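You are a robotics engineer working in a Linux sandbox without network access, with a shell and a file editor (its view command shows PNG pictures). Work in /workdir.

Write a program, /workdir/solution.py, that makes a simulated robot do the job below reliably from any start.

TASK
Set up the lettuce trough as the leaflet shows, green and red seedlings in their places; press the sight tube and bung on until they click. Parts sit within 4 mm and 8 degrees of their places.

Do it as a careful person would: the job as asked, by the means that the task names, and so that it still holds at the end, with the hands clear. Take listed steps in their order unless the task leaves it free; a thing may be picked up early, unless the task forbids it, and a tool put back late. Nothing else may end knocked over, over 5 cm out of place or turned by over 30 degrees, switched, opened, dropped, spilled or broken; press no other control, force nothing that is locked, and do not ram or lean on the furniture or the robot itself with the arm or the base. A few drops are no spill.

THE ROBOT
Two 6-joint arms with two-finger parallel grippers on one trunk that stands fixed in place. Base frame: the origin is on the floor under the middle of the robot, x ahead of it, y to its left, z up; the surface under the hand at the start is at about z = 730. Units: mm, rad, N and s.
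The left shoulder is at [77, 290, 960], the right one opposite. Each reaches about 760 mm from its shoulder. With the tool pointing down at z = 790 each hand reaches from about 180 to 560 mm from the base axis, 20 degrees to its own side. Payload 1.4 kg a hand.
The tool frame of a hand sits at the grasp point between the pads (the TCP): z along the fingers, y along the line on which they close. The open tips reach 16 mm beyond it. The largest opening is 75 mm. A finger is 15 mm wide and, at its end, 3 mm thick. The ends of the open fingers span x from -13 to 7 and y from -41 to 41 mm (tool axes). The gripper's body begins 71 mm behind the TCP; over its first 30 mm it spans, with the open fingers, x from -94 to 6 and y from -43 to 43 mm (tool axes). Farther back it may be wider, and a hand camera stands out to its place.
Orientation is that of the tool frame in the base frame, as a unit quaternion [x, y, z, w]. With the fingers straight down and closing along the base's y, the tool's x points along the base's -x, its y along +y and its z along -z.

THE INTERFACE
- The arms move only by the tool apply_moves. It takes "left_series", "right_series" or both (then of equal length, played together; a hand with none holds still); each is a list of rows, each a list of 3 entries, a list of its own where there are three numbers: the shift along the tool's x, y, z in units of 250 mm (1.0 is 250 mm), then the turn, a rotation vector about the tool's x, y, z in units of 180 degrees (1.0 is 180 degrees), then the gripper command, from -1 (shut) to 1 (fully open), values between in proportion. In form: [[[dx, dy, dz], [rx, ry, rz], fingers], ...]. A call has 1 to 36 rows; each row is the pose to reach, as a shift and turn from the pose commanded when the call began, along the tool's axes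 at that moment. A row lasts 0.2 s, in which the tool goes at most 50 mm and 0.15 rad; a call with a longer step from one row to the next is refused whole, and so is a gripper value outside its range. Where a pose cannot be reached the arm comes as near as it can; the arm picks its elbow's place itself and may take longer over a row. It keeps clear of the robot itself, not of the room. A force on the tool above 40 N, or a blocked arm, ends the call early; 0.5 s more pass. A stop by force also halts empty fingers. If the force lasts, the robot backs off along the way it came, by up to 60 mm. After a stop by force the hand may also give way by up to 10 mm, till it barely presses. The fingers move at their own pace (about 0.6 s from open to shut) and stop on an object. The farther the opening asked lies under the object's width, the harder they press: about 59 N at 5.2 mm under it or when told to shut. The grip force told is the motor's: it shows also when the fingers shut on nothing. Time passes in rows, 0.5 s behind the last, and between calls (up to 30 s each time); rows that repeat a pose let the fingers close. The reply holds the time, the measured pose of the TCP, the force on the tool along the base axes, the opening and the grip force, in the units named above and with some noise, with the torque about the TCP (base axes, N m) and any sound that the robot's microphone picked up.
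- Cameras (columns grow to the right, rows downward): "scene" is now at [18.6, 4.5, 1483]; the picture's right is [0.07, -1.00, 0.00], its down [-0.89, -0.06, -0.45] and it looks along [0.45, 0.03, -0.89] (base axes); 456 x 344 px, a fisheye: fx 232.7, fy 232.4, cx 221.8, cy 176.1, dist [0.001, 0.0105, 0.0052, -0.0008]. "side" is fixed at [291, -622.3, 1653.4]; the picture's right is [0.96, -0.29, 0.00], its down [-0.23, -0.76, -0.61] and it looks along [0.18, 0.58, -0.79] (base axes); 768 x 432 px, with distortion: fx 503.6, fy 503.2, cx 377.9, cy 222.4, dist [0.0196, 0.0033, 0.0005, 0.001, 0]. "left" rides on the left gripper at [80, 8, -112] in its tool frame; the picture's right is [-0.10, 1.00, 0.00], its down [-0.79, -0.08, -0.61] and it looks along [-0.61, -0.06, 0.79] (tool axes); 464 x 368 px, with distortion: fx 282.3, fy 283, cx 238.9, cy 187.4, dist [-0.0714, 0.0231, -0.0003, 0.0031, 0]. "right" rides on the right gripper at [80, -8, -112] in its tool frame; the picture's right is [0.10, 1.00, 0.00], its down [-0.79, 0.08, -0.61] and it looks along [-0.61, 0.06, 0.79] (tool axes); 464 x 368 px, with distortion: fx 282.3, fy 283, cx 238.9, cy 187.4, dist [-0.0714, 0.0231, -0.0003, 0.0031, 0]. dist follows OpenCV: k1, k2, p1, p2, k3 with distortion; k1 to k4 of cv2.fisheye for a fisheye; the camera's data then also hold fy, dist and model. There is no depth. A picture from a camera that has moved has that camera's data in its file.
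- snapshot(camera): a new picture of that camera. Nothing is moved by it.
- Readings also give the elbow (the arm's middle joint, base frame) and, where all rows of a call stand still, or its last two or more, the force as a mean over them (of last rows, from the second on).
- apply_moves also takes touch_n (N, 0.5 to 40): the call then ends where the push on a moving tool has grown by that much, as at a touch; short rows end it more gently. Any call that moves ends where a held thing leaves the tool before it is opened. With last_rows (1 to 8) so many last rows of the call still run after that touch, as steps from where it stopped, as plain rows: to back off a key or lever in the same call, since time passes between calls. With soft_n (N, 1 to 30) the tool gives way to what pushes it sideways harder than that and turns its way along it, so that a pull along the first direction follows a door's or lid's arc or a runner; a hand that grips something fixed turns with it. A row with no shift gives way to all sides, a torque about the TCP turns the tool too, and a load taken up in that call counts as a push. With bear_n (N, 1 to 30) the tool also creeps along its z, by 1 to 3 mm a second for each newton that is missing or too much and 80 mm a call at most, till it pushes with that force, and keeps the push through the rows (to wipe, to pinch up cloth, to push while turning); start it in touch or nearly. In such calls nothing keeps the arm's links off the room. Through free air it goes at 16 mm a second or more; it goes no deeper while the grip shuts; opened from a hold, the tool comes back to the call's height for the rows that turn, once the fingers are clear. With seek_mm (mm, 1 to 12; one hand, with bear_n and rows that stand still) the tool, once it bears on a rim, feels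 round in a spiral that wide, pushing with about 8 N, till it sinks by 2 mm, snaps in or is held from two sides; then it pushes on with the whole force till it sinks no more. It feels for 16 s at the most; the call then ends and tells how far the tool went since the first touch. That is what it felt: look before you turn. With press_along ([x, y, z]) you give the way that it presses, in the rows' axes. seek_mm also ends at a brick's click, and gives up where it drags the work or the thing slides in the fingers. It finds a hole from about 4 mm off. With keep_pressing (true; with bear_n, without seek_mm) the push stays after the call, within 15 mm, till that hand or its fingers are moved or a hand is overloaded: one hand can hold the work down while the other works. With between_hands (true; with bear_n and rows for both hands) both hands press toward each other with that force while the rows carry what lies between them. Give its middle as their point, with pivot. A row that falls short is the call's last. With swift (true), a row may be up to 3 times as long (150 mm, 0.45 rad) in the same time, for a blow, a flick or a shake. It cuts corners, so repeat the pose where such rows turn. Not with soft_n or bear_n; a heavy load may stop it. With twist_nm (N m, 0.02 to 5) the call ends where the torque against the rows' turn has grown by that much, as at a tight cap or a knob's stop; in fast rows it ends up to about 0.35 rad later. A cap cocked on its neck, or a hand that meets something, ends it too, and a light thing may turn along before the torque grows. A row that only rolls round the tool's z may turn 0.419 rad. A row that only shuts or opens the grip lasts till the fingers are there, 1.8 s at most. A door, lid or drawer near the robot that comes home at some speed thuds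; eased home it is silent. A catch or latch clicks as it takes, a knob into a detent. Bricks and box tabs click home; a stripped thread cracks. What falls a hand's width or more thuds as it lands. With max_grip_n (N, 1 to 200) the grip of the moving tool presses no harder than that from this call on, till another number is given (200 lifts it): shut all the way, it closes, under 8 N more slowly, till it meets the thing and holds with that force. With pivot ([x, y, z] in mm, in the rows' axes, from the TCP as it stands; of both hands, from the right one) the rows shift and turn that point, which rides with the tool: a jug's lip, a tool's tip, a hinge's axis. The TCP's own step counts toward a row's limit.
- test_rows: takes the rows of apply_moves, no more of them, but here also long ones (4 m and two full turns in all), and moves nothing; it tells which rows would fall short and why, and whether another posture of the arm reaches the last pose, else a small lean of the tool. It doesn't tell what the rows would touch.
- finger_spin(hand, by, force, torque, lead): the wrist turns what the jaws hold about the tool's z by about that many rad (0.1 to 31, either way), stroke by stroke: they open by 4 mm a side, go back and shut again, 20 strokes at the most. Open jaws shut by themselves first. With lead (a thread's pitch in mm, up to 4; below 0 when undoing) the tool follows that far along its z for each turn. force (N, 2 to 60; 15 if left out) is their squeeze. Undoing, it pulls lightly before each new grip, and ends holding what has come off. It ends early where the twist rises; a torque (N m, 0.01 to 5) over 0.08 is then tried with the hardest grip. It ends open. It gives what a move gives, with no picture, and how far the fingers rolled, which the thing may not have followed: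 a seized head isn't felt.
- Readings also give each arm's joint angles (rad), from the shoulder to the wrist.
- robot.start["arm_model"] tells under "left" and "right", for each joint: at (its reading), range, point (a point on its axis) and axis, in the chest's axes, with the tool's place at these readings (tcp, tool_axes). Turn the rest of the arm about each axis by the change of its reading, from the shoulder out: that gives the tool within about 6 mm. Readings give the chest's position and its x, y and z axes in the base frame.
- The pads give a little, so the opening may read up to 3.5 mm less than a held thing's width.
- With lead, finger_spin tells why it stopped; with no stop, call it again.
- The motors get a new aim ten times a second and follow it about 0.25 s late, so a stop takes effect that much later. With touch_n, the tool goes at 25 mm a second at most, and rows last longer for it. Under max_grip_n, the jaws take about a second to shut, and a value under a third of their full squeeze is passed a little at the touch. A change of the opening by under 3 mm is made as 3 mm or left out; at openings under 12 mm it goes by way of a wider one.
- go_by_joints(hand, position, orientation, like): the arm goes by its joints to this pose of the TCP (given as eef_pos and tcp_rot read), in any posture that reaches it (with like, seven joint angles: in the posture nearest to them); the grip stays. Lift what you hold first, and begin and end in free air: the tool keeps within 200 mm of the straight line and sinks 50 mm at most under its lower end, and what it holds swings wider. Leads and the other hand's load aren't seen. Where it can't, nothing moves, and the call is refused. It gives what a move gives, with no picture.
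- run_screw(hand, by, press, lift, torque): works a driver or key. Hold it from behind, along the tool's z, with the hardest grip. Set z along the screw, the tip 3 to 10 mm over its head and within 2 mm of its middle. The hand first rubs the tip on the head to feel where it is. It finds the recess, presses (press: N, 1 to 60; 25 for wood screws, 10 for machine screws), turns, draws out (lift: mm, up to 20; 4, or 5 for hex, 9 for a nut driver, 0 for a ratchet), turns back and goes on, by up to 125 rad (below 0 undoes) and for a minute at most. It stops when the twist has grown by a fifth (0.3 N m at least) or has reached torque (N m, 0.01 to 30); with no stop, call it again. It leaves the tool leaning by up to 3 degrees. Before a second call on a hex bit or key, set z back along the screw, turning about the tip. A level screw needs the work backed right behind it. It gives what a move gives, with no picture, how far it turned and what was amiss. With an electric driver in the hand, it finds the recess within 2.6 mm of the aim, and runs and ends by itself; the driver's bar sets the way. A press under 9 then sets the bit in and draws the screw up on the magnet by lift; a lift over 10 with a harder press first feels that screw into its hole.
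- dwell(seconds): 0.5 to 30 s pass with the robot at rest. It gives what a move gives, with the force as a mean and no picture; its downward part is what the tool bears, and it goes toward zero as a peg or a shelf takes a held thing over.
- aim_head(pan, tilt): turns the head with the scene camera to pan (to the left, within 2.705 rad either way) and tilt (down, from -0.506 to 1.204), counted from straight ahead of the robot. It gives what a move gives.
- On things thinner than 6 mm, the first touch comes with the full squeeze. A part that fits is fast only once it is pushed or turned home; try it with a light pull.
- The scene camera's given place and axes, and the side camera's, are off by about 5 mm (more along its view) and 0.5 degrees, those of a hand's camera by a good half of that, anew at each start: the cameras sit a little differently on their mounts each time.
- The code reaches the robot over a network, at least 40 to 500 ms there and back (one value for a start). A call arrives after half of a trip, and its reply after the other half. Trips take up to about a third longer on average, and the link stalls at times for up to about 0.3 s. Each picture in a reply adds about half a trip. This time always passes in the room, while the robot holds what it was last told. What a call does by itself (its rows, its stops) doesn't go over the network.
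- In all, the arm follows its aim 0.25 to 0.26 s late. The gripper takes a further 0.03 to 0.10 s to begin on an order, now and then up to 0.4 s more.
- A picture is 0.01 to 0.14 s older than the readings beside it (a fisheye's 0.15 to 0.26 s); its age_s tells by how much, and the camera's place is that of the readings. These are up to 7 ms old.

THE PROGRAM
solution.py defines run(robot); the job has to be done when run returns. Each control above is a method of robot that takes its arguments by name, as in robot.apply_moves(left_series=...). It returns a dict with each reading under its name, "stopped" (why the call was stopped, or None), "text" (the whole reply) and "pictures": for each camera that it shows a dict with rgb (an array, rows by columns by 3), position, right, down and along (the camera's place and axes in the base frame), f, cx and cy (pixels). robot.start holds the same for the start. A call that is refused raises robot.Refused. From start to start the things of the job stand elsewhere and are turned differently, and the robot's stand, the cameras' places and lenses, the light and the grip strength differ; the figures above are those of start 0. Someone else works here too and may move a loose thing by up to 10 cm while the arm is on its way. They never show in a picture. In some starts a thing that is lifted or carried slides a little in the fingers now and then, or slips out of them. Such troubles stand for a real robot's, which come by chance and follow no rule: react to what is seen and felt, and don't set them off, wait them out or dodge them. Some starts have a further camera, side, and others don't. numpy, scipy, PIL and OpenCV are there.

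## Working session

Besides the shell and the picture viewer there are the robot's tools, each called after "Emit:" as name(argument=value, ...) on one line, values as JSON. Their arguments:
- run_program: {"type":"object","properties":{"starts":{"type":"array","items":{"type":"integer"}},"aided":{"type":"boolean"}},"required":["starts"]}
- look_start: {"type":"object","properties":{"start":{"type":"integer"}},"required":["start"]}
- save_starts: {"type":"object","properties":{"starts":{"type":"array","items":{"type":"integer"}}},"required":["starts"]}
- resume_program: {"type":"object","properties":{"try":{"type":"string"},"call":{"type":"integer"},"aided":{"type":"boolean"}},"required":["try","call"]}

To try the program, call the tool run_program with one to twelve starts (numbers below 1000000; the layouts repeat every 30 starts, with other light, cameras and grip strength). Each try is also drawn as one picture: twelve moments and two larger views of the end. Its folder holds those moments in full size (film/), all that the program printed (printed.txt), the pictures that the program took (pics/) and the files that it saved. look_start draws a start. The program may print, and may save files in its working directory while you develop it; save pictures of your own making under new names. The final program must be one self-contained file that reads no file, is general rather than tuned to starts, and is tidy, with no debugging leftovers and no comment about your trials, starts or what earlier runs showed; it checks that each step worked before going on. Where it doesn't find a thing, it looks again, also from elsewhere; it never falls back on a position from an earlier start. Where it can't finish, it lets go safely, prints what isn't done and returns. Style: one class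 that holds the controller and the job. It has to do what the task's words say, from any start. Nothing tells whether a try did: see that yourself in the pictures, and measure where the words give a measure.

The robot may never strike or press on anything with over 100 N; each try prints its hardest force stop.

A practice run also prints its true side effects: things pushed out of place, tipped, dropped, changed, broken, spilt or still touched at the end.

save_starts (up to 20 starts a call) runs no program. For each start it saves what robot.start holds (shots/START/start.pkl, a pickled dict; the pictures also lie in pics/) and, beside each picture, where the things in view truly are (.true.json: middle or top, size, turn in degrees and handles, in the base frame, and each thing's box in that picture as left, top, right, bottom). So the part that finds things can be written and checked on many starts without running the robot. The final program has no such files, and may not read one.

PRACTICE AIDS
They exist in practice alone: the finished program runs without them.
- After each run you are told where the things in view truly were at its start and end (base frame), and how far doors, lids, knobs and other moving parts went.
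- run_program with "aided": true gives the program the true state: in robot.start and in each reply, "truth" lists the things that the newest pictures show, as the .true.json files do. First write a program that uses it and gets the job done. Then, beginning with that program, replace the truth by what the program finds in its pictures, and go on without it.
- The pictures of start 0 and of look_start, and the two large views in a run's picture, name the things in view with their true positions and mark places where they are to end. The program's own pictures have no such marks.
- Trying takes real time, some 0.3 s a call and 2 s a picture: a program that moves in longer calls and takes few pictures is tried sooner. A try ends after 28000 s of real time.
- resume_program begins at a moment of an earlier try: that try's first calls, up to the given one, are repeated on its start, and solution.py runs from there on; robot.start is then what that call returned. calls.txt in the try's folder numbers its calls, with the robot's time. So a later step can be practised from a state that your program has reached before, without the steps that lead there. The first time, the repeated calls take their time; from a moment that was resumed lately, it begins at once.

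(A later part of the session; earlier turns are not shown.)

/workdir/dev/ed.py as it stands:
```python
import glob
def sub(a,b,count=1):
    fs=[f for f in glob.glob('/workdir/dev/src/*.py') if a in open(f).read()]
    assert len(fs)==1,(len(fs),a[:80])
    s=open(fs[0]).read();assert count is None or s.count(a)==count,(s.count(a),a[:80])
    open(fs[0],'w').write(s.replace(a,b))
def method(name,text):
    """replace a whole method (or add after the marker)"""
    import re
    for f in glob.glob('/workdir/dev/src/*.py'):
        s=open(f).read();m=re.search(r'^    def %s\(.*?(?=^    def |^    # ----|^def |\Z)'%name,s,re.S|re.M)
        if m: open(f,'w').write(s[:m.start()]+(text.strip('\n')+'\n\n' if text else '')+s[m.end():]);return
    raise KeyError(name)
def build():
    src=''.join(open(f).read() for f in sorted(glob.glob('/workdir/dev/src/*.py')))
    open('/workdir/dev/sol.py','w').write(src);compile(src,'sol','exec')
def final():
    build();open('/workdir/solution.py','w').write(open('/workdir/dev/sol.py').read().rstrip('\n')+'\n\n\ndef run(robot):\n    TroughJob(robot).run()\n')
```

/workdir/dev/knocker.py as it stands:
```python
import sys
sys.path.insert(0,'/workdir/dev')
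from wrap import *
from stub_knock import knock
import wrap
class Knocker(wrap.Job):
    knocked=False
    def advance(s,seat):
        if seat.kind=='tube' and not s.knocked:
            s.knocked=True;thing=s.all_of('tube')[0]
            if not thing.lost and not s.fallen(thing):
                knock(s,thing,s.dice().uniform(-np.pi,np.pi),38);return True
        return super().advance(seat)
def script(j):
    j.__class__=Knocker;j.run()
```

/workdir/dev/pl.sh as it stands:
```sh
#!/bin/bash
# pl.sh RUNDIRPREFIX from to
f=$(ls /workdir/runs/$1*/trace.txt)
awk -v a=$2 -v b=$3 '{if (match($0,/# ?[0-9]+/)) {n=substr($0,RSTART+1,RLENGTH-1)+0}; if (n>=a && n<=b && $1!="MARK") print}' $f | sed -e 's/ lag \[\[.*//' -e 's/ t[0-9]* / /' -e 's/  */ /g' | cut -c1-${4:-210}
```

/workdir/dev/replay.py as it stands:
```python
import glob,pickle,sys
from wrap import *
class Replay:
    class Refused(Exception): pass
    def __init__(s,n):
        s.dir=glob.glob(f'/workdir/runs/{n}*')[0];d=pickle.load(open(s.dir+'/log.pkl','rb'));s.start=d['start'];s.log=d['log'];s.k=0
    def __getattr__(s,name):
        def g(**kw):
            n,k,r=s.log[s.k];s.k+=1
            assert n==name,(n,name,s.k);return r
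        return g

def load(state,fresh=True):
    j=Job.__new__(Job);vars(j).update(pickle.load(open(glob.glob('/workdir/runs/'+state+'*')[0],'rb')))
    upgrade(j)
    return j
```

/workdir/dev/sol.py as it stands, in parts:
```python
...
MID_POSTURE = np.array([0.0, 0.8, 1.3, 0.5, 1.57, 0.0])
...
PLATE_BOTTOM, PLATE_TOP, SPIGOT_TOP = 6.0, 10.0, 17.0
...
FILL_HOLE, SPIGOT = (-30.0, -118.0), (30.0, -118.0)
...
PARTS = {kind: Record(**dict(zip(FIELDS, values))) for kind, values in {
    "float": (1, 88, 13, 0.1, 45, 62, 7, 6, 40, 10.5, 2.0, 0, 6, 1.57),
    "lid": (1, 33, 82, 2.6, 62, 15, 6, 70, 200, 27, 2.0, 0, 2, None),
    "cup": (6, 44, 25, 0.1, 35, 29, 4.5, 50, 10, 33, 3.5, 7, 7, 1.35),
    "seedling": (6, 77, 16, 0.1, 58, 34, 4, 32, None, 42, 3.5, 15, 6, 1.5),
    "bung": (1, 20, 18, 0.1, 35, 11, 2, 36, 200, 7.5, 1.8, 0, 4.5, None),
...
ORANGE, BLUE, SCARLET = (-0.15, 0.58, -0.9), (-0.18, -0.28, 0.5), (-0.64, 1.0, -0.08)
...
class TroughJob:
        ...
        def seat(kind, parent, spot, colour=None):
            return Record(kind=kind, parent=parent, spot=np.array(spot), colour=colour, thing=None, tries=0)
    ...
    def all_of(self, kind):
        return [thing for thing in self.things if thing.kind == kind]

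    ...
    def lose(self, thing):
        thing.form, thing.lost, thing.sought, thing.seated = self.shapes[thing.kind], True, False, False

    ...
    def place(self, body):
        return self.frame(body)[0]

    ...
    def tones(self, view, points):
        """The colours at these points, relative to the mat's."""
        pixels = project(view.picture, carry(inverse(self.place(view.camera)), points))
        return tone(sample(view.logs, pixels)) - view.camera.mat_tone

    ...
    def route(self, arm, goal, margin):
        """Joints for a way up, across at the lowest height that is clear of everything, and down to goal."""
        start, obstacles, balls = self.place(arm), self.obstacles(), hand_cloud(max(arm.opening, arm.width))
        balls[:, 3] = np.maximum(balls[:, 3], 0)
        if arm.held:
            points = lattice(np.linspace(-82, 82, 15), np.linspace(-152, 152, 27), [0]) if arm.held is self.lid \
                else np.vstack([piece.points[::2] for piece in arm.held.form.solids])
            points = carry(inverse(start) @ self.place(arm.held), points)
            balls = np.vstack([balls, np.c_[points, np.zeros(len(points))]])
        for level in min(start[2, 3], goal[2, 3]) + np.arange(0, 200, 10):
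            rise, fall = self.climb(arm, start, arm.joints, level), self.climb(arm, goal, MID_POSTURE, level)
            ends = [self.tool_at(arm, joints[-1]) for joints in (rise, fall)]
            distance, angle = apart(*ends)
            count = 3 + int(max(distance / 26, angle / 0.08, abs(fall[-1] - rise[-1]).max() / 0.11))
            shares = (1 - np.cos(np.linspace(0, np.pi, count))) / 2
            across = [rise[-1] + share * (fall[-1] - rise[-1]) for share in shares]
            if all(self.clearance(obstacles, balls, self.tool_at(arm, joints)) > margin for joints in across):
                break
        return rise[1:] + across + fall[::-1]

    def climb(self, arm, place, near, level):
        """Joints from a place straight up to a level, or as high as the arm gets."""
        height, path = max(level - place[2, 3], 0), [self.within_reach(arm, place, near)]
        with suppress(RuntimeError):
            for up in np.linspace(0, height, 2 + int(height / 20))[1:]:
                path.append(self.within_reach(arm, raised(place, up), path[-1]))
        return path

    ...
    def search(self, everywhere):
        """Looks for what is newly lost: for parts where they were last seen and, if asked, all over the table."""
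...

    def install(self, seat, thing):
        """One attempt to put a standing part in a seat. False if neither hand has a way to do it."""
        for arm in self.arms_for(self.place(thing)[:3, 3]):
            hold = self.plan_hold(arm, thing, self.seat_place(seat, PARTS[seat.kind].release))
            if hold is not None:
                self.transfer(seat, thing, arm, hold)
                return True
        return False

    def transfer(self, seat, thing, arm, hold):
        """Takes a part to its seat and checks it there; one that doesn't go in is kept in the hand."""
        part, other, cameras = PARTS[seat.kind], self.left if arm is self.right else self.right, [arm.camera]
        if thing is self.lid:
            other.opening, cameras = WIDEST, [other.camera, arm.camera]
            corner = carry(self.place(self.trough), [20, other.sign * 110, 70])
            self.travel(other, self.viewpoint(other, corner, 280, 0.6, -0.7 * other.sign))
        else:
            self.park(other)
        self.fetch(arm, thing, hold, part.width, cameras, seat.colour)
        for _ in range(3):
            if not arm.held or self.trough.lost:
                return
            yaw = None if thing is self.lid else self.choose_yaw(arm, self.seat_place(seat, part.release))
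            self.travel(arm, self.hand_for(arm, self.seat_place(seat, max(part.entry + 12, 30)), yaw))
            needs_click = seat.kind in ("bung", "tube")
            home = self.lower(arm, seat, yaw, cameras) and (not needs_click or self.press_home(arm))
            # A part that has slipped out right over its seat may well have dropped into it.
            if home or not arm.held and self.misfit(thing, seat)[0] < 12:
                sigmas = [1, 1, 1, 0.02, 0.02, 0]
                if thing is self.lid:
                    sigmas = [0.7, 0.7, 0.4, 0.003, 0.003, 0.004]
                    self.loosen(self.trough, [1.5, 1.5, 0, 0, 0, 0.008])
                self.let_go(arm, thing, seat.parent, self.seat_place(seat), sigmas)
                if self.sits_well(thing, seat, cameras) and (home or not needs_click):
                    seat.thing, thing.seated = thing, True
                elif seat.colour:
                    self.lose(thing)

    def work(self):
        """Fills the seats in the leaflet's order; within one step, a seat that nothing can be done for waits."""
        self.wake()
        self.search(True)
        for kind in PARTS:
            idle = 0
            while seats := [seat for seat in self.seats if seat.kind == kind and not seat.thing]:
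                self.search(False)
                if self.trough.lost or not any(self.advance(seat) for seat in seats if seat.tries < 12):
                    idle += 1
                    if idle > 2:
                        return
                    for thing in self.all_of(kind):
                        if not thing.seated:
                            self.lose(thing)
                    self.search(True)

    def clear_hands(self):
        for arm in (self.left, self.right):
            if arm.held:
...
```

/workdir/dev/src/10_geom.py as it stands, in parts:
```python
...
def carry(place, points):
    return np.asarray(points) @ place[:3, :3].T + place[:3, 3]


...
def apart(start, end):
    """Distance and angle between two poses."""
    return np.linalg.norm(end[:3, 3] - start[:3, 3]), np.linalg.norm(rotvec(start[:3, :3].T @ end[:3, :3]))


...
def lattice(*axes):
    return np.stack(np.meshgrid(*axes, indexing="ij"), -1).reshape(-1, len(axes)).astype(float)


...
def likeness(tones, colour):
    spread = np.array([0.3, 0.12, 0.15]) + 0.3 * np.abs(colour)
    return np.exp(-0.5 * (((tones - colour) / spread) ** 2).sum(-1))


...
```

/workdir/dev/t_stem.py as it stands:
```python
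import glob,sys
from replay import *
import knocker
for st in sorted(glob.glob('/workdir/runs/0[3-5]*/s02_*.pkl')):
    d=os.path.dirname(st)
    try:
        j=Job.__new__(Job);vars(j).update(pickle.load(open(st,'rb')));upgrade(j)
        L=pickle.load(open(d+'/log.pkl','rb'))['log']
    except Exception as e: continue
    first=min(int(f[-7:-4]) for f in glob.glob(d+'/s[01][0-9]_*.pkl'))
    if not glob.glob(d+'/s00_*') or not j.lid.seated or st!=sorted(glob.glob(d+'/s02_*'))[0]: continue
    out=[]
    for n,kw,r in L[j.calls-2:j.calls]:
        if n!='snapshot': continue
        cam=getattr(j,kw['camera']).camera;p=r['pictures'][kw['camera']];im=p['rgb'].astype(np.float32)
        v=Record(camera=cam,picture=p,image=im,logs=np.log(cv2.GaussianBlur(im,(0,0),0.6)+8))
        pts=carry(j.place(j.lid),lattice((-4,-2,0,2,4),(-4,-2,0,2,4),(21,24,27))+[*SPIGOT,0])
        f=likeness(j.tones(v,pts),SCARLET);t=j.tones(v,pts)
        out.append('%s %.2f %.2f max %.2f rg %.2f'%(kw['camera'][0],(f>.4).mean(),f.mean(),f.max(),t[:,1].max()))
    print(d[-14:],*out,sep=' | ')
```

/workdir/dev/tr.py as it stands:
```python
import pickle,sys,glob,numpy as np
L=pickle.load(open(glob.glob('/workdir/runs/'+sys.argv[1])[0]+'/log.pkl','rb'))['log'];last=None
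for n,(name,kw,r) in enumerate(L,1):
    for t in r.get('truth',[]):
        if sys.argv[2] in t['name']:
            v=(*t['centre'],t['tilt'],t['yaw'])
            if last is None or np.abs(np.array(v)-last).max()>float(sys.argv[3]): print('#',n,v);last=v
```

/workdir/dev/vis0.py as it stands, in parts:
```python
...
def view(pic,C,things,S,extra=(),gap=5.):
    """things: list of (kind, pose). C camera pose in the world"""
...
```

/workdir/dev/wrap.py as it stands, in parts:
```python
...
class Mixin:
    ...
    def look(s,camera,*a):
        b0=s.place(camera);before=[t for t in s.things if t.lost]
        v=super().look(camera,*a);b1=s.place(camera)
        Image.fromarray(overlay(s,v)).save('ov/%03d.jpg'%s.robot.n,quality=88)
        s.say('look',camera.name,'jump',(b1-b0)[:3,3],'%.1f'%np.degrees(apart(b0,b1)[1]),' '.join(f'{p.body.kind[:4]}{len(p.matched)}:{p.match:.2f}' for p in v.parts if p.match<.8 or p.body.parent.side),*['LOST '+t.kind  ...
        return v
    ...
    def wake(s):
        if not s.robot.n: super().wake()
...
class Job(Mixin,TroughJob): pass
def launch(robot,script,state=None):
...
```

```bash
cd /workdir/dev; sed -i 's/        pts=carry/        if cam.mat_tone is None: out.append(kw["camera"]+" NO TONE");continue\n        pts=carry/' t_stem.py; python3 t_stem.py 2>&1 | tail -n +23; cat ../runs/040_start12/printed.txt; python3 tr.py 040_start12 float 3
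```

```text
ns/047_start23 | r 0.40 0.40 max 0.99 rg 1.08 | left NO TONE
ns/049_start24 | r 0.52 0.47 max 0.99 rg 1.10 | l 0.40 0.36 max 0.87 rg 1.12
ns/049_start28 | r 0.53 0.44 max 0.92 rg 1.08 | l 0.61 0.56 max 1.00 rg 1.13
ns/049_start29 | r 0.45 0.42 max 0.97 rg 1.10 | l 0.57 0.46 max 0.97 rg 1.16
ns/049_start30 | r 0.43 0.36 max 0.99 rg 1.06 | l 0.32 0.30 max 0.82 rg 1.07
ns/049_start31 | r 0.49 0.46 max 0.98 rg 1.06 | l 0.52 0.44 max 0.95 rg 0.92
ns/049_start32 | r 0.44 0.41 max 1.00 rg 1.01 | l 0.52 0.39 max 0.93 rg 1.13
ns/050_start24 | r 0.48 0.44 max 0.98 rg 1.18 | l 0.43 0.42 max 0.95 rg 1.14
ns/050_start28 | r 0.44 0.37 max 0.85 rg 0.90 | l 0.53 0.45 max 0.96 rg 1.07
ns/050_start29 | r 0.48 0.45 max 0.96 rg 1.16 | l 0.60 0.54 max 0.97 rg 1.22
ns/050_start30 | r 0.48 0.43 max 0.98 rg 1.08 | l 0.40 0.38 max 0.91 rg 1.11
ns/050_start32 | r 0.36 0.30 max 0.87 rg 0.79 | l 0.49 0.38 max 0.84 rg 0.92
ns/051_start24 | r 0.49 0.46 max 0.98 rg 1.09 | l 0.32 0.27 max 0.84 rg 1.07
ns/051_start28 | r 0.57 0.48 max 0.96 rg 1.10 | l 0.56 0.52 max 1.00 rg 1.12
ns/051_start31 | r 0.51 0.48 max 0.99 rg 1.06 | l 0.52 0.45 max 0.92 rg 1.09
ns/051_start33 | r 0.44 0.39 max 1.00 rg 1.00 | l 0.60 0.51 max 0.97 rg 1.18
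ns/052_start34 | r 0.48 0.45 max 0.99 rg 1.04 | l 0.60 0.58 max 1.00 rg 1.11
ns/052_start35 | r 0.53 0.50 max 0.98 rg 1.13 | l 0.61 0.57 max 0.97 rg 1.16
ns/052_start36 | r 0.47 0.42 max 1.00 rg 1.06 | l 0.57 0.53 max 1.00 rg 1.15
ns/052_start37 | r 0.37 0.38 max 0.99 rg 1.05 | l 0.56 0.47 max 0.98 rg 1.03
ns/052_start38 | r 0.48 0.45 max 0.97 rg 1.10 | l 0.33 0.31 max 0.85 rg 1.10
ns/052_start39 | r 0.47 0.45 max 0.99 rg 1.16 | l 0.55 0.51 max 0.99 rg 1.14
ns/052_start40 | r 0.55 0.49 max 0.97 rg 1.13 | l 0.64 0.61 max 0.99 rg 1.16
ns/052_start41 | r 0.45 0.48 max 1.00 rg 1.07 | l 0.56 0.52 max 0.99 rg 1.09
ns/052_start42 | r 0.44 0.41 max 0.99 rg 1.12 | l 0.20 0.20 max 0.58 rg 1.10
ns/052_start43 | r 0.44 0.42 max 0.97 rg 1.08 | l 0.57 0.52 max 1.00 rg 1.15
ns/052_start44 | r 0.51 0.45 max 0.98 rg 1.11 | l 0.29 0.24 max 0.55 rg 0.97
ns/052_start45 | r 0.49 0.43 max 0.99 rg 1.06 | l 0.48 0.40 max 0.99 rg 1.01
ns/053_start34 | r 0.45 0.41 max 0.98 rg 1.06 | l 0.60 0.59 max 1.00 rg 1.07
ns/053_start36 | r 0.44 0.43 max 0.99 rg 1.07 | l 0.53 0.50 max 0.99 rg 1.19
ns/053_start38 | r 0.43 0.41 max 0.98 rg 1.12 | l 0.33 0.30 max 0.84 rg 1.11
ns/053_start45 | r 0.49 0.44 max 0.99 rg 1.08 | l 0.41 0.34 max 0.88 rg 0.97
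ns/057_start46 | r 0.41 0.42 max 1.00 rg 1.08 | l 0.59 0.52 max 0.99 rg 1.12
ns/057_start47 | r 0.56 0.50 max 0.98 rg 1.10 | l 0.61 0.60 max 1.00 rg 1.06
ns/057_start48 | r 0.53 0.49 max 0.98 rg 1.11 | l 0.57 0.51 max 0.97 rg 1.15
ns/057_start49 | r 0.48 0.44 max 0.96 rg 1.06 | l 0.59 0.50 max 0.96 rg 1.18
ns/057_start50 | r 0.00 0.03 max 0.15 rg 0.19 | l 0.00 0.02 max 0.03 rg 0.23
ns/057_start51 | r 0.56 0.50 max 0.99 rg 1.13 | l 0.51 0.33 max 0.76 rg 1.08
ns/057_start52 | r 0.55 0.49 max 0.99 rg 1.11 | l 0.60 0.55 max 1.00 rg 1.17
ns/057_start53 | r 0.48 0.46 max 0.98 rg 1.08 | l 0.64 0.59 max 1.00 rg 1.11
real 718 sim 618 calls 300
# 1 (642.0, -191.0, 783.0, 0, -90.0)
# 19 (641.0, -193.0, 807.0, 1, -90.0)
# 21 (514.0, -79.0, 812.0, 1, -75.0)
# 23 (514.0, -75.0, 803.0, 1, -75.0)
# 25 (514.0, -74.0, 787.0, 1, -75.0)
# 44 (496.0, -75.0, 786.0, 31, -77.0)
# 50 (491.0, -75.0, 783.0, 43, -79.0)
# 268 (487.0, -74.0, 779.0, 55, -81.0)
```

```bash
cd /workdir/dev; python3 - <<'E'
from ed import *
sub('''            distance, angle = apart(*ends)
            count = 3 + int(max(distance / 26, angle / 0.08, abs(fall[-1] - rise[-1]).max() / 0.11))
''','''            (distance, angle), turns = apart(*ends), abs(fall[-1] - rise[-1])
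            # The links swing on when shoulder and elbow brake hard, so these speed up and slow down gently.
            count = 3 + int(max(distance / 26, angle / 0.08, turns.max() / 0.11, 18 * np.sqrt(turns[:3].max())))
''')
sub('''    def install(self, seat, thing):''','''    def stem_shows(self, view):
        """Whether a picture shows the float's stem standing out of the lid's spigot."""
        steps = np.arange(-4, 5, 2)
        points = carry(self.place(self.lid), lattice(steps, steps, (4, 7, 10)) + [*SPIGOT, SPIGOT_TOP])
        return view.camera.mat_tone is not None and (likeness(self.tones(view, points), SCARLET) > 0.4).mean() > 0.08

    def vacate(self, seat):
        self.lose(seat.thing)
        seat.thing = None

    def install(self, seat, thing):''')
sub('''                if thing is self.lid:
                    sigmas = [0.7''','''                if thing is self.lid:
                    if home and not any(self.stem_shows(self.look(camera)) for camera in cameras):
                        return self.vacate(self.seats[0])
                    sigmas = [0.7''')
method('work','''
    def work(self):
        """Fills the seats in the leaflet's order; within one step, a seat that nothing can be done for waits."""
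        self.wake()
        self.search(True)
        idle = dict.fromkeys(PARTS, 0)
        while empty := [seat for seat in self.seats if not seat.thing]:
            kind = empty[0].kind
            self.search(False)
            seats = [seat for seat in empty if seat.kind == kind and seat.tries < 12]
            if self.trough.lost or not any(self.advance(seat) for seat in seats):
                idle[kind] += 1
                if idle[kind] > 2:
                    return
                for thing in self.all_of(kind):
                    if not thing.seated:
                        self.lose(thing)
                self.search(True)
''')
build()
E
cat > exp_top.py <<'E'
from wrap import *
import knocker
def make(h,stop):
  def script(j):
    st=dict(done=False)
    def route(arm,goal,margin):
        if arm.held is not j.lid or st['done']: return Job.route(j,arm,goal,margin)
        st['done']=True;level=goal[2,3]-100.5+92+h
        rise,fall=j.climb(arm,j.place(arm),arm.joints,level),j.climb(arm,goal,MID_POSTURE,level)
        shares=(1-np.cos(np.linspace(0,np.pi,13)))/2
        return rise[1:]+[rise[-1]+s*(fall[-1]-rise[-1]) for s in shares]+fall[::-1]
    j.route=route
    j.seats=j.seats[:stop]
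    def store(name):
        d={k:v for k,v in vars(j).items() if k not in('robot','route','store')};pickle.dump(d,open(name,'wb'))
    j.store=store
    j.run()
  return script
def go(robot,state,*a): launch(robot,make(*a),state)
E
cat > ../solution.py <<'E'
import sys,glob
sys.path.insert(0,'/workdir/dev')
import exp_top
def run(robot): exp_top.go(robot,glob.glob('/workdir/runs/057_start50/s01_*')[0],26,2)
E
```

```text
(no output)
```

Emit:
resume_program(try="057_start50", call=36, aided=true)

```text
start 50: the program ran to its end; ended at 153 s after 43 calls; force stops 0; side effects: none; picture: runs/065_start50/film.png
truly, at the start (base frame, mm): lettuce trough middle [488.0, 30.0, 773.0], turned -90.0 degrees; level float middle [645.0, -205.0, 783.0], turned -90.0 degrees; trough lid middle [662.0, 30.0, 755.0], turned -90.0 degrees; net cup middle [465.0, 265.0, 761.0], turned -90.0 degrees; green lettuce seedling middle [465.0, -280.0, 777.0], turned -90.0 degrees; net cup middle [465.0, 340.0, 761.0], turned -90.0 degrees; red lettuce seedling middle [465.0, -205.0, 777.0], turned -40.0 degrees; net cup middle [465.0, 415.0, 761.0], turned -90.0 degrees; green lettuce seedling middle [545.0, -280.0, 777.0], turned 10.0 degrees; net cup middle [545.0, 265.0, 761.0], turned -90.0 degrees; red lettuce seedling middle [465.0, -355.0, 777.0], turned 60.0 degrees; net cup middle [545.0, 340.0, 761.0], turned -90.0 degrees; green lettuce seedling middle [545.0, -355.0, 777.0], turned 110.0 degrees; net cup middle [545.0, 415.0, 761.0], turned -90.0 degrees; red lettuce seedling middle [545.0, -205.0, 777.0], turned 160.0 degrees; sight tube middle [645.0, -280.0, 762.0], turned -90.0 degrees
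truly, at the end (base frame, mm): lettuce trough middle [486.0, 30.0, 773.0], turned -89.0 degrees; level float middle [516.0, -88.0, 787.0], turned -74.0 degrees; trough lid middle [486.0, 30.0, 816.0], turned -89.0 degrees; net cup middle [465.0, 265.0, 761.0], turned -90.0 degrees; green lettuce seedling middle [465.0, -280.0, 777.0], turned -90.0 degrees; net cup middle [465.0, 340.0, 761.0], turned -90.0 degrees; red lettuce seedling middle [465.0, -205.0, 777.0], turned -40.0 degrees; net cup middle [465.0, 415.0, 761.0], turned -90.0 degrees; green lettuce seedling middle [545.0, -280.0, 777.0], turned 10.0 degrees; net cup middle [545.0, 265.0, 761.0], turned -90.0 degrees; red lettuce seedling middle [465.0, -355.0, 777.0], turned 60.0 degrees; net cup middle [545.0, 340.0, 761.0], turned -90.0 degrees; green lettuce seedling middle [545.0, -355.0, 777.0], turned 110.0 degrees; net cup middle [545.0, 415.0, 761.0], turned -90.0 degrees; red lettuce seedling middle [545.0, -205.0, 777.0], turned 160.0 degrees; sight tube middle [645.0, -280.0, 762.0], turned -90.0 degrees
SUM lid 0.0/0 float1 2.1/0 cup6 281.3/0 red3 346.6/0 green3 353.8/0 tube1 241.6/0
 real 91 sim 153 calls 79
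```

```bash
cd /workdir/dev; ./pl.sh 065_start50 48 200 190 | cut -c1-200 | head -120
```

```text
#48 look right jump [0.7 0.2 0.3] 0.1 trou110:0.64 cup4:0.50 fing55:0.87 fing70:0.94 | lid true [174. 0. 16.] tilt 0 err [-0.4 0.3 0.5] lean 0.0
#49 look left jump [-0.8 0.2 0.6] 0.3 fing63:1.00 fing68:1.00 | lid true [174. 0. 16.] tilt 0 err [-1.7 0.3 0.5] lean 0.0
#50 slide left off [ 1.6 -1.5 8.5] F [2.1, -0.3, 0.2] w 75.0
#51 look right jump [0.5 0.1 0.2] 0.1 trou110:0.67 cup4:0.50 fing55:0.89 fing70:0.96 | lid true [174. 0. 16.] tilt 0 err [-0.9 0.5 0.5] lean 0.0
#52 look left jump [0.9 0.1 0.2] 0.0 | lid true [174. 0. 16.] tilt 0 err [-0.9 0.5 0.5] lean 0.0
#53 slide left off [-0.2 -0.2 -3. ] F [2.0, -1.4, 0.1] w 75.0
#54 look right jump [0.5 0.1 0.2] 0.1 trou111:0.58 cup4:0.50 fing55:0.87 fing70:0.94 | lid true [174. 0. 16.] tilt 0 err [-0.9 0.5 0.5] lean 0.0
#55 look left jump [0.6 0. 0.2] 0.1 | lid true [174. 0. 16.] tilt 0 err [-0.9 0.5 0.5] lean 0.0
#56 fingers (0, 200) w 69.6 f 56.6
#57 slide left off [ 3.3 -2. 5.4] F [0.0, -0.4, -2.5] w 69.6
#58 look right jump [0.4 0.2 0.1] 0.1 trou110:0.67 lid52:0.98 cup4:0.50 fing55:0.82 fing70:0.97 | lid true [177. -2. 51.] tilt 1 err [-1.1 0.7 -0.2] lean 0.9
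#59 look left jump [ 0.6 -0.3 0.1] 0.1 | lid true [177. -2. 51.] tilt 1 err [-0.4 0.5 -0.1] lean 0.9
#60 travel left [491. 25. 863.2] off [-0.3 -0.3 -2.5] w 69.6
#61 look right jump [0.7 0.1 0.6] 0.1 trou83:0.56 lid158:0.97 fing39:0.77 fing70:0.97 | lid true [ 2. 3. 116.] tilt 0 err [-0.8 -0.9 0.8] lean 0.3
#62 look left jump [2.4 0.1 1. ] 0.1 floa25:0.76 lid168:0.86 | lid true [ 2. 3. 116.] tilt 0 err [ 0.1 -0.6 0.5] lean 0.4
#62 misfit lid [ 2.1 2.5 38.5] lean 0.4 yaw -0.2
#63 settle left off [ 0. -0.2 0.5] ang 0.2
#64 look right jump [0.6 0.2 0.5] 0.1 trou83:0.56 lid161:0.98 fing38:0.82 fing70:0.97 | lid true [ 1. 1. 112.] tilt 0 err [-0.7 -1. 0.8] lean 0.1
#65 look left jump [1. 0.4 0.2] 0.1 floa28:0.74 lid168:0.89 | lid true [ 1. 1. 112.] tilt 0 err [ 0.2 -0.6 0.8] lean 0.0
#65 misfit lid [ 1.2 0.4 34.8] lean 0.0 yaw -0.2
#66 slide left off [-0.4 0.2 0.4] F [0.3, 0.6, -1.5] w 69.6
#67 look right jump [ 0.7 0.2 -0.4] 0.1 lid183:0.95 fing35:0.74 fing70:0.97 trou69:0.70 | lid true [ 0. 0. 79.] tilt 0 err [2.3 0.5 0.7] lean 0.2
#68 look left jump [ 1. -0.3 0.1] 0.1 lid165:0.95 | lid true [ 0. 0. 79.] tilt 0 err [3.2 0. 1.1] lean 0.3
#68 misfit lid [3.3 0. 2.1] lean 0.3 yaw -1.0
#69 rubbed
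#70 look right jump [0.6 0. 0.2] 0.1 trou69:0.57 lid184:0.97 fing32:0.72 fing70:0.97 | lid true [ 0. -0. 77.] tilt 0 err [-0.2 0.2 0.9] lean 0.2
#71 look left jump [ 1. -0.1 0.3] 0.2 lid165:0.96 | lid true [ 0. -0. 77.] tilt 0 err [ 0.8 -0.2 1.3] lean 0.1
#71 misfit lid [ 0.8 -0.2 0.3] lean 0.1 yaw -0.1
#72 look right jump [ 0.2 0.1 -0.1] 0.0 trou69:0.59 lid185:0.96 fing33:0.70 fing70:0.97 | lid true [ 0. -0. 77.] tilt 0 err [0.4 0.1 1. ] lean 0.2
#73 fingers (75.0, 200) w 75.0 f 0.0
#74 slide left off [-1.2 1.2 -2.3] F [-0.3, -0.3, -0.6] w 75.0
#75 look right jump [0.5 0.2 0.2] 0.1 trou71:0.52 fing36:0.92 fing70:0.96 | lid true [ 0. -0. 77.] tilt 0 err [-0.1 0. 0.9] lean 0.1
#76 look left jump [ 0.7 -0.2 -0.7] 0.2 fing63:0.94 fing68:1.00 | lid true [ 0. -0. 77.] tilt 0 err [-0.1 0. 1. ] lean 0.1
#76 misfit lid [-0.1 0.1 -0. ] lean 0.1 yaw -0.1
#76 ==== END 1 OK
#77 travel left [260. 450. 976.7] off [-2.8 -1. -0.2] w 75.0
#78 travel right [ 260. -450. 976.7] off [-0.7 0.6 1.7] w 75.0
the trough is set up
SUM lid 0.0/0 float1 2.1/0 cup6 281.3/0 red3 346.6/0 green3 353.8/0 tube1 241.6/0
```

```bash
cd /workdir/dev; ./pl.sh 065_start50 36 50 150; sed -i 's/,26,2)/,0,2)/' ../solution.py
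```

```text
#36 ==== STEP 1 lid None [ 0. 0. 61.5]
#36 PLAN lid [672.1 21.3 739. ] yaw -1 tilt 53 room 11 real 0
#37 travel right [ 429.1 -148.5 907.4] off [0.2 0.8 0.4] w 75.0
#38 travel left [663.8 21.5 829.8] off [-1.2 -0.1 -0.4] w 75.0
#39 look right jump [0.4 0.4 1.2] 0.3 trou109:0.66 cup4:0.25 fing55:0.80 fing70:0.96 | lid true [174. 0. 16.] tilt 0 err [ 1.2 -0.4 0.5] lean 0.0
#40 look left jump [-6.2 -1.9 2.6] 1.0 fing63:1.00 fing68:1.00 | lid true [174. 0. 16.] tilt 0 err [-0.7 0.4 0.5] lean 0.0
#41 settle left off [-0.2 -0.3 1.1] ang 0.3
#42 look right jump [0.8 0.4 0.5] 0.1 trou110:0.63 cup4:0.75 fing55:0.87 fing70:0.96 | lid true [174. 0. 16.] tilt 0 err [-0.3 0.2 0.5] lean 0.0
#43 look left jump [-0. 0.5 0.1] 0.2 fing63:1.00 fing68:0.99 | lid true [174. 0. 16.] tilt 0 err [-0.3 0. 0.5] lean 0.0
#44 slide left off [ 4.8 -2.2 12.8] F [1.1, -0.2, 1.1] w 75.0
#45 look right jump [0.7 0.3 0.4] 0.1 trou109:0.61 fing55:0.85 fing70:0.96 | lid true [174. 0. 16.] tilt 0 err [-0.5 0.3 0.5] lean 0.0
#46 look left jump [0.7 0.2 0.1] 0.1 | lid true [174. 0. 16.] tilt 0 err [-0.5 0.3 0.5] lean 0.0
#47 settle left off [-0.5 0.4 0.5] ang 0.1
#48 look right jump [0.7 0.2 0.3] 0.1 trou110:0.64 cup4:0.50 fing55:0.87 fing70:0.94 | lid true [174. 0. 16.] tilt 0 err [-0.4 0.3 0.5] lean 0.0
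#49 look left jump [-0.8 0.2 0.6] 0.3 fing63:1.00 fing68:1.00 | lid true [174. 0. 16.] tilt 0 err [-1.7 0.3 0.5] lean 0.0
#50 slide left off [ 1.6 -1.5 8.5] F [2.1, -0.3, 0.2] w 75.0
```

Emit:
resume_program(try="057_start50", call=36, aided=true)

```text
start 50: the program ran to its end; ended at 410 s after 135 calls; force stops 0; side effects: none; picture: runs/066_start50/film.png
truly, at the start (base frame, mm): lettuce trough middle [488.0, 30.0, 773.0], turned -90.0 degrees; level float middle [645.0, -205.0, 783.0], turned -90.0 degrees; trough lid middle [662.0, 30.0, 755.0], turned -90.0 degrees; net cup middle [465.0, 265.0, 761.0], turned -90.0 degrees; green lettuce seedling middle [465.0, -280.0, 777.0], turned -90.0 degrees; net cup middle [465.0, 340.0, 761.0], turned -90.0 degrees; red lettuce seedling middle [465.0, -205.0, 777.0], turned -40.0 degrees; net cup middle [465.0, 415.0, 761.0], turned -90.0 degrees; green lettuce seedling middle [545.0, -280.0, 777.0], turned 10.0 degrees; net cup middle [545.0, 265.0, 761.0], turned -90.0 degrees; red lettuce seedling middle [465.0, -355.0, 777.0], turned 60.0 degrees; net cup middle [545.0, 340.0, 761.0], turned -90.0 degrees; green lettuce seedling middle [545.0, -355.0, 777.0], turned 110.0 degrees; net cup middle [545.0, 415.0, 761.0], turned -90.0 degrees; red lettuce seedling middle [545.0, -205.0, 777.0], turned 160.0 degrees; sight tube middle [645.0, -280.0, 762.0], turned -90.0 degrees
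truly, at the end (base frame, mm): lettuce trough middle [484.0, 29.0, 773.0], turned -92.0 degrees; level float middle [512.0, -89.0, 787.0], turned -170.0 degrees; trough lid middle [485.0, 30.0, 816.0], turned -91.0 degrees; net cup middle [465.0, 265.0, 761.0], turned -90.0 degrees; green lettuce seedling middle [465.0, -280.0, 777.0], turned -90.0 degrees; net cup middle [465.0, 340.0, 761.0], turned -90.0 degrees; red lettuce seedling middle [465.0, -205.0, 777.0], turned -40.0 degrees; net cup middle [465.0, 415.0, 761.0], turned -90.0 degrees; green lettuce seedling middle [545.0, -280.0, 777.0], turned 10.0 degrees; net cup middle [545.0, 265.0, 761.0], turned -90.0 degrees; red lettuce seedling middle [465.0, -355.0, 777.0], turned 60.0 degrees; net cup middle [545.0, 340.0, 761.0], turned -90.0 degrees; green lettuce seedling middle [545.0, -355.0, 777.0], turned 110.0 degrees; net cup middle [545.0, 415.0, 761.0], turned -90.0 degrees; red lettuce seedling middle [545.0, -205.0, 777.0], turned 160.0 degrees; sight tube middle [645.0, -280.0, 762.0], turned -90.0 degrees
SUM lid 1.4/0 float1 0.3/0 cup6 280.9/0 red3 344.1/0 green3 356.5/0 tube1 243.9/0
 real 335 sim 410 calls 171
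```

```bash
cd /workdir/dev; ./pl.sh 066_start50 58 300 190 | cut -c1-220 | head -130
```

```text
#58 travel left [664.1 21. 795.9] off [ 0.9 -0.7 2.7] w 69.4
#59 look left jump [ 0.6 -0.4 -0.3] 0.1 lid173:0.00 
#60 settle left off [ 2.8 -0.8 5. ] ang 0.6
#61 fingers (75.0, 200) w 75.0 f 0.0
#62 slide left off [-2.9 2. -9.1] F [-0.9, 0.1, 0.6] w 75.0
#62 ==== END 1 FAILED
#63 travel left [260. 450. 976.8] off [-3. -1.8 0.7] w 75.0
#64 travel right [ 260. -450. 976.8] off [0.1 1.2 2.2] w 75.0
#66 look scene jump [-0.3 0.1 -0. ] 0.0 tube12:0.50 lid159:0.75 
#66 adopt trough [493.5 24.1 736.7] lean 0 head -2 True ev 123 0.96 votes 0.00 0.00 
#67 travel left [457.7 228. 905.3] off [ 0.6 0.4 -1.8] w 75.0
#68 look left jump [-0.5 -0.1 -1. ] 0.1 floa23:0.09 trou110:0.67 fing54:1.00 fing64:0.80 | lid true [178.9 6.2 16. ] tilt 0 err [-0.1 -2.3 0.8] lean 0.0
#69 travel left [502.6 207.8 889.4] off [ 1.3 -0.3 -2. ] w 75.0
#71 look left jump [ 0.5 -0.3 -0.3] 0.2 trou61:0.34 fing63:0.95 fing68:0.99 | lid true [178.9 6.2 16. ] tilt 0 err [ 0.2 -2.4 0.8] lean 0.0
#72 travel left [260. 450. 976.9] off [-3.1 -1.5 -0.2] w 75.0
#73 travel right [ 466.2 -169.9 918.7] off [-0.7 1.4 0.2] w 75.0
#74 look right jump [0.1 0.6 0.4] 0.2 floa24:0.17 trou107:0.68 fing59:0.98 fing69:0.99 | lid true [178.9 6.2 16. ] tilt 0 err [ 0.3 -2. 0.8] lean 0.0
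#75 travel right [ 509.7 -168.4 906.6] off [2.8 1. 0.3] w 75.0
#76 look right jump [ 0.7 -0.2 -0.1] 0.0 trou67:0.68 floa31:0.15 fing66:1.00 fing70:1.00 | lid true [178.9 6.2 16. ] tilt 0 err [ 0.3 -2. 0.8] lean 0.0
#76 ==== STEP 1 lid None [ 0. 0. 61.5]
#76 PLAN lid [673.2 20.3 737.3] yaw -1 tilt 56 room 7 real 88
#77 travel right [ 422.9 -149.2 905.4] off [ 0.8 -1.3 1.6] w 75.0
#78 travel left [664.1 20.5 827.6] off [-0.6 0.5 1.6] w 75.0
#79 look right jump [ 0.8 -0.1 0.1] 0.1 trou105:0.64 floa26:0.04 fing59:0.93 fing70:0.93 | lid true [178.9 6.2 16. ] tilt 0 err [ 0.4 -2. 0.8] lean 0.0
#80 look left jump [ 1.4 -1.1 1.8] 0.3 fing63:0.98 fing68:0.99 | lid true [178.9 6.2 16. ] tilt 0 err [-0.4 -1.8 0.8] lean 0.0
#81 slide left off [-0.4 -0.2 1.5] F [-1.6, 2.1, 0.4] w 75.0
#82 look right jump [ 0.8 0.2 -0. ] 0.0 trou107:0.58 floa26:0.00 fing59:0.88 fing70:0.94 | lid true [178.9 6.2 16. ] tilt 0 err [-0.4 -1.8 0.8] lean 0.0
#83 look left jump [ 0.8 -0.1 0.1] 0.1 | lid true [178.9 6.2 16. ] tilt 0 err [-0.4 -1.8 0.8] lean 0.0
#84 fingers (0, 200) w 69.4 f 56.8
#85 slide left off [-0.5 0.1 -5.8] F [0.0, 0.0, -3.0] w 69.4
#86 look right jump [0.9 0.3 0. ] 0.0 trou107:0.60 floa26:0.00 lid46:0.97 fing59:0.88 fing70:0.89 | lid true [177.9 6.2 39. ] tilt 1 err [-0.5 -1.3 0.1] lean 0.7
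#87 look left jump [ 1. -0. 0.5] 0.1 | lid true [177.9 6.2 39. ] tilt 1 err [ 0.5 -1.5 0.4] lean 0.7
#88 travel left [484.8 24.7 867.3] off [-1.6 2.7 -2.5] w 69.4
#89 look right jump [ 0.7 0.4 -0.1] 0.1 floa15:0.40 trou82:0.64 lid164:0.97 fing44:0.77 fing70:0.96 | lid true [ -2.1 3.9 114. ] tilt 0 err [-0.5 -0.5 0.3] lean 0.4
#90 look left jump [2.1 0. 1. ] 0.2 floa25:0.27 lid175:0.84 | lid true [ -2.1 3.9 114. ] tilt 0 err [ 0.6 -0.5 0.8] lean 0.5
#90 misfit lid [-1.5 3.6 36.8] lean 0.5 yaw -0.2
#91 settle left off [-1.2 0.6 -1.7] ang 0.4
#92 look right jump [ 0.5 0.5 -0.1] 0.1 trou79:0.58 floa13:0.23 lid166:0.97 fing44:0.80 fing70:0.94 | lid true [ -1.1 2. 110. ] tilt 0 err [ 0.1 -0.9 0.4] lean 0.3
#93 look left jump [1.1 0.2 0.6] 0.1 trou13:0.77 floa27:0.20 lid175:0.84 | lid true [ -1.1 2. 110. ] tilt 0 err [ 1.1 -0.5 1. ] lean 0.3
#93 misfit lid [ 0. 1.6 33. ] lean 0.3 yaw -0.0
#94 slide left off [-0.4 0.6 0.4] F [-0.4, 0.0, -1.7] w 69.4
#95 look right jump [ 0.5 0.6 -0.3] 0.1 trou72:0.57 floa4:0.00 lid183:0.96 fing34:0.74 fing70:0.97 | lid true [-0. 1. 79.] tilt 0 err [ 0. -0.4 0.3] lean 0.2
#96 look left jump [ 1.2 -0. 0.4] 0.1 floa7:0.00 lid171:0.92 | lid true [-0. 1. 79.] tilt 0 err [ 1.2 -0.5 0.7] lean 0.2
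#96 misfit lid [1.2 0.5 1.7] lean 0.2 yaw 0.1
#97 look right jump [ 0.1 0.1 -0.1] 0.0 trou72:0.62 floa4:0.00 lid183:0.96 fing35:0.74 fing70:0.97 | lid true [-0. 1. 79.] tilt 0 err [ 0.5 -0.2 0.5] lean 0.2
#98 look left jump [0. 0. 0.1] 0.0 floa7:0.00 lid171:0.92 | lid true [-0. 1. 79.] tilt 0 err [ 0.5 -0.2 0.6] lean 0.2
#99 travel left [664.2 20.6 795.6] off [0.8 0.2 4. ] w 69.4
#100 look left jump [ 0.9 -0.2 -0.1] 0.1 | lid true [179.9 6.3 48. ] tilt 0 err [-0.1 -1.3 0.4] lean 0.1
#101 settle left off [0.9 0.3 3.4] ang 0.3
#102 fingers (75.0, 200) w 75.0 f 0.0
#103 slide left off [-2.4 0.1 -6.6] F [-1.2, 0.1, -1.3] w 75.0
#103 ==== END 1 FAILED
#104 travel left [260. 450. 976.6] off [-2.8 -1.6 0.4] w 75.0
#105 travel right [ 493.7 -124.5 910.1] off [-2.1 0.5 -0.4] w 75.0
#106 look right jump [ 1. -1. -0.6] 0.1 trou143:0.71 fing66:0.86 fing70:0.96 | lid true [179.9 6.3 16. ] tilt 0 err [-0.5 -1.4 1.2] lean 0.0
#106 sweep float 9335 76.4s 0.52(737,-129 h75 p89) 0.51(717,-136 h90 p89) 0.48(530,-98 h150 p89) 0.46(525,-95 h180 p44) 0.45(713,-133 h75 p89)
#106 sweep float 120 0.8s 0.38(525,-95 h180 p44) 0.26(531,-98 h150 p89) 0.26(718,-135 h90 p89) 0.24(512,-84 h-120 p26) 0.22(712,-134 h75 p89)
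#107 travel right [481.1 -85.9 909.8] off [-0.8 -1.9 0.3] w 75.0
#108 look right jump [0.2 0.7 0.9] 0.2 fing66:0.98 fing70:1.00 | lid true [179.9 6.3 16. ] tilt 0 err [-0.6 -1.6 1.2] lean 0.0
#108 sweep float 12 0.1s 0.46(523,-92 h180 p44) 0.16(512,-89 h-135 p26) 0.16(513,-88 h-120 p26) 0.13(527,-102 h150 p89) 0.13(512,-87 h-105 p26)
#108 adopt float [525.8 -95.8 748.3] lean 46 head 177 True ev 27 0.93 votes 0.00 0.00 TRUE tilt 45 err [ 8. -5.1 -3.2]
#108 ==== STEP 0 float None [ 30. -118. 4.]
#108 RIGHT float [525.8 -95.8 748.3] head 177 span 6 pick [469. -92.8 803.2] yaw -3 tilt 44 put [ 348.4 -243.6 806.3] yaw -109 tilt -2 lean 0 head 71 took 2.3
#109 travel right [469. -92.8 848.2] off [-1.8 -2.6 -4.2] w 30.1
#110 look right jump [ 0.9 -0.5 0.2] 0.1 floa32:0.78 | float true [ 6.1 -117.9 43. ] tilt 45 err [-1.4 -0. 0.1] lean 45.6
#111 settle right off [-0.7 -0.6 -1.1] ang 0.2
#112 look right jump [0.2 0.3 0.5] 0.2 | float true [ 6.1 -117.9 43. ] tilt 45 err [-1.3 -0.1 -0. ] lean 45.6
#113 fingers (0, 40) w 4.8 f 34.5
#114 slide right off [0.5 0.1 0.2] F [-0.9, 0.5, -0.7] w 4.8
#115 look right jump [ 0.6 -0. -0.1] 0.0 floa26:0.96 | float true [ 7.1 -116.8 73. ] tilt 45 err [-1.5 -0.9 0.1] lean 45.0
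#117 travel right [ 348.4 -243.6 836.3] off [-0.5 0. -1.8] w 4.8
#118 look right jump [-0.6 -1.8 1.1] 0.6 floa26:0.62 | float true [-132.5 -274.8 62. ] tilt 0 err [-2.2 0. 1.5] lean 0.8
#119 settle right off [ 1.1 -3.6 0.3] ang 0.8
#120 fingers (19, 40) w 18.9 f 0.0
#121 slide right off [0.4 0.5 2.5] F [-0.2, -0.5, 0.3] w 18.9
#121 ==== END 0 FAILED
#121 ==== STEP 0 float None [ 30. -118. 4.]
#121 PLAN float [ 348.5 -243.2 727.3] yaw 11 tilt 20 room 60 real 261
#122 travel right [ 349. -243.1 850.4] off [-0.8 -0.5 -1.9] w 29.8
#123 look right jump [ 0.3 -0.1 -0.9] 0.2 mat45:0.63 | float true [-135.6 -272.9 35. ] tilt 0 err [-2.3 0.5 -0.6] lean 0.0
#124 settle right off [-1. -0.3 -2.2] ang 0.5
#125 look right jump [0.6 0.3 0.3] 0.1 mat35:0.47 | float true [-135.6 -272.9 35. ] tilt 0 err [-2.3 0.6 -0.6] lean 0.0
#126 fingers (0, 40) w 4.8 f 34.5
#127 slide right off [ 1.3 -0.1 1.7] F [0.7, 1.5, 0.0] w 4.8
#128 look right jump [ 0.4 -0. -0. ] 0.1 mat44:0.64 floa46:0.96 | float true [-134.6 -272.9 67. ] tilt 0 err [-2. 0.7 0. ] lean 0.6
#129 travel right [519.1 -96. 846.5] off [ 0.3 -0.2 1.9] w 4.8
#130 look right jump [ 0.5 -1. 0.3] 0.2 trou109:0.77 floa46:0.94 | float true [ 32.2 -118.9 79. ] tilt 1 err [-1.3 -0.3 1.1] lean 0.1
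#130 misfit float [ 0.7 -1.2 32.1] lean 0.1 
#131 settle right off [ 2.8 -0.5 2.9] ang 0.5
#132 look right jump [ 0.3 -0.1 0.2] 0.1 floa46:0.91 | float true [ 34.1 -116.9 68. ] tilt 2 err [-0.7 -0.4 0.7] lean 0.5
#132 misfit float [ 3.7 1. 20.7] lean 0.5 
#133 settle right off [ 1.6 -0.7 2.1] ang 0.3
#134 look right jump [0.5 0.2 0.3] 0.1 floa46:0.94 | float true [ 33.1 -116.9 67. ] tilt 1 err [-0.7 -0.9 0.9] lean 0.3
#134 misfit float [ 2.6 0.2 19.9] lean 0.3 
#135 settle right off [ 1.8 -0.2 2.1] ang 0.5
#136 look right jump [ 0.6 -0. 0.3] 0.1 floa46:0.93 | float true [ 33.1 -116.9 67. ] tilt 2 err [-0.7 -0.3 1. ] lean 0.5
#136 misfit float [ 2.8 0.8 20. ] lean 0.5 
#137 settle right off [1.6 0. 2. ] ang 0.6
#138 look right jump [0.4 0.5 0.3] 0.1 floa46:0.91 | float true [ 33.1 -115.9 67. ] tilt 2 err [-1.1 -0.6 0.8] lean 0.5
#138 misfit float [ 2.3 1.7 19.8] lean 0.5 
#139 slide right off [-0.1 0.2 0.5] F [-0.9, -0.3, -0.3] w 4.8
#140 look right jump [0.6 0.2 0.3] 0.1 trou109:0.77 floa37:0.87 | float true [ 31.1 -117. 48. ] tilt 1 err [-0.7 -0.5 0.7] lean 0.1
#140 misfit float [0.4 0.5 0.7] lean 0.1 
#141 fingers (19, 40) w 18.9 f 0.0
#142 slide right off [-1.3 -0.4 -3. ] F [1.2, 0.9, -0.1] w 18.9
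#143 look right jump [ 0.4 0.1 -0.3] 0.1 trou108:0.65 | float true [ 32.1 -117. 48. ] tilt 0 err [-1.8 -0.7 0.5] lean 0.2
#143 misfit float [0.1 0.3 0.5] lean 0.2 
#143 ==== END 0 OK
#143 ==== STEP 1 lid None [ 0. 0. 61.5]
#143 PLAN lid [674. 19.6 737.9] yaw -1 tilt 56 room 8 real 295
#144 travel right [ 423.4 -150.2 905.6] off [ 0.8 -0.5 0.9] w 75.0
#145 travel left [664.9 19.7 828.2] off [ 0.8 -0.3 1.6] w 75.0
#146 look right jump [ 0.4 -0.2 0.8] 0.3 trou106:0.73 fing62:0.76 fing70:0.93 | lid true [179.9 6.3 16. ] tilt 0 err [-0.4 -1.8 1.2] lean 0.0
#147 look left jump [-0. -0.9 0.9] 0.1 fing63:0.94 fing68:0.99 | lid true [179.9 6.3 16. ] tilt 0 err [-1.2 -2.3 1.2] lean 0.0
#148 slide left off [ 1.1 -0.8 5.8] F [-0.6, 0.1, 0.0] w 75.0
#149 look right jump [0.5 0.3 0.4] 0.1 trou108:0.73 fing61:0.75 fing70:0.93 | lid true [179.9 6.3 16. ] tilt 0 err [-0.6 -2.8 1.2] lean 0.0
#150 look left jump [1.1 0. 0.3] 0.1 | lid true [179.9 6.3 16. ] tilt 0 err [-0.6 -2.8 1.2] lean 0.0
#151 fingers (0, 200) w 69.1 f 57.1
#152 slide left off [ 2.3 -1.8 4.1] F [1.6, -1.1, -2.9] w 69.1
#153 look right jump [0.5 0.4 0.4] 0.1 trou107:0.74 lid54:0.94 fing61:0.82 fing70:0.96 | lid true [182. 3.4 49. ] tilt 1 err [-0.8 -2.3 1. ] lean 0.8
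#154 look left jump [ 0.9 -0. 0.5] 0.1 | lid true [182. 3.4 49. ] tilt 1 err [ 0.1 -2.3 1.3] lean 0.7
#155 travel left [486.7 24.2 871.6] off [-1.3 1.9 -3.7] w 69.1
#156 look right jump [0.6 0.2 0.6] 0.1 trou80:0.68 lid164:0.96 fing45:0.80 fing70:0.96 | lid true [ -2.1 2.9 112. ] tilt 1 err [-0.3 -0.5 0.5] lean 0.6
#157 look left jump [ 2. -0.2 0.8] 0.1 floa17:0.65 lid177:0.81 | lid true [ -2.1 2.9 112. ] tilt 0 err [ 0.3 -0.6 0.7] lean 0.6
#157 misfit lid [-1.9 2.4 34.7] lean 0.6 yaw -0.3
#158 settle left off [-0.8 -0.2 -1.1] ang 0.3
#159 look right jump [0.4 0.2 0.2] 0.1 trou80:0.69 lid162:0.96 fing45:0.78 fing70:0.96 | lid true [ -0. 1. 111.] tilt 0 err [-0.6 -1.1 0.1] lean 0.2
#160 look left jump [ 1. -0.1 0.3] 0.1 floa21:0.70 lid176:0.89 | lid true [ -0. 1. 111.] tilt 0 err [ 0.2 -1.2 0.3] lean 0.3
#160 misfit lid [ 0.1 -0.2 33.3] lean 0.3 yaw -0.3
#161 slide left off [-0.3 0.2 -0.9] F [-1.0, -0.6, -2.7] w 69.1
```

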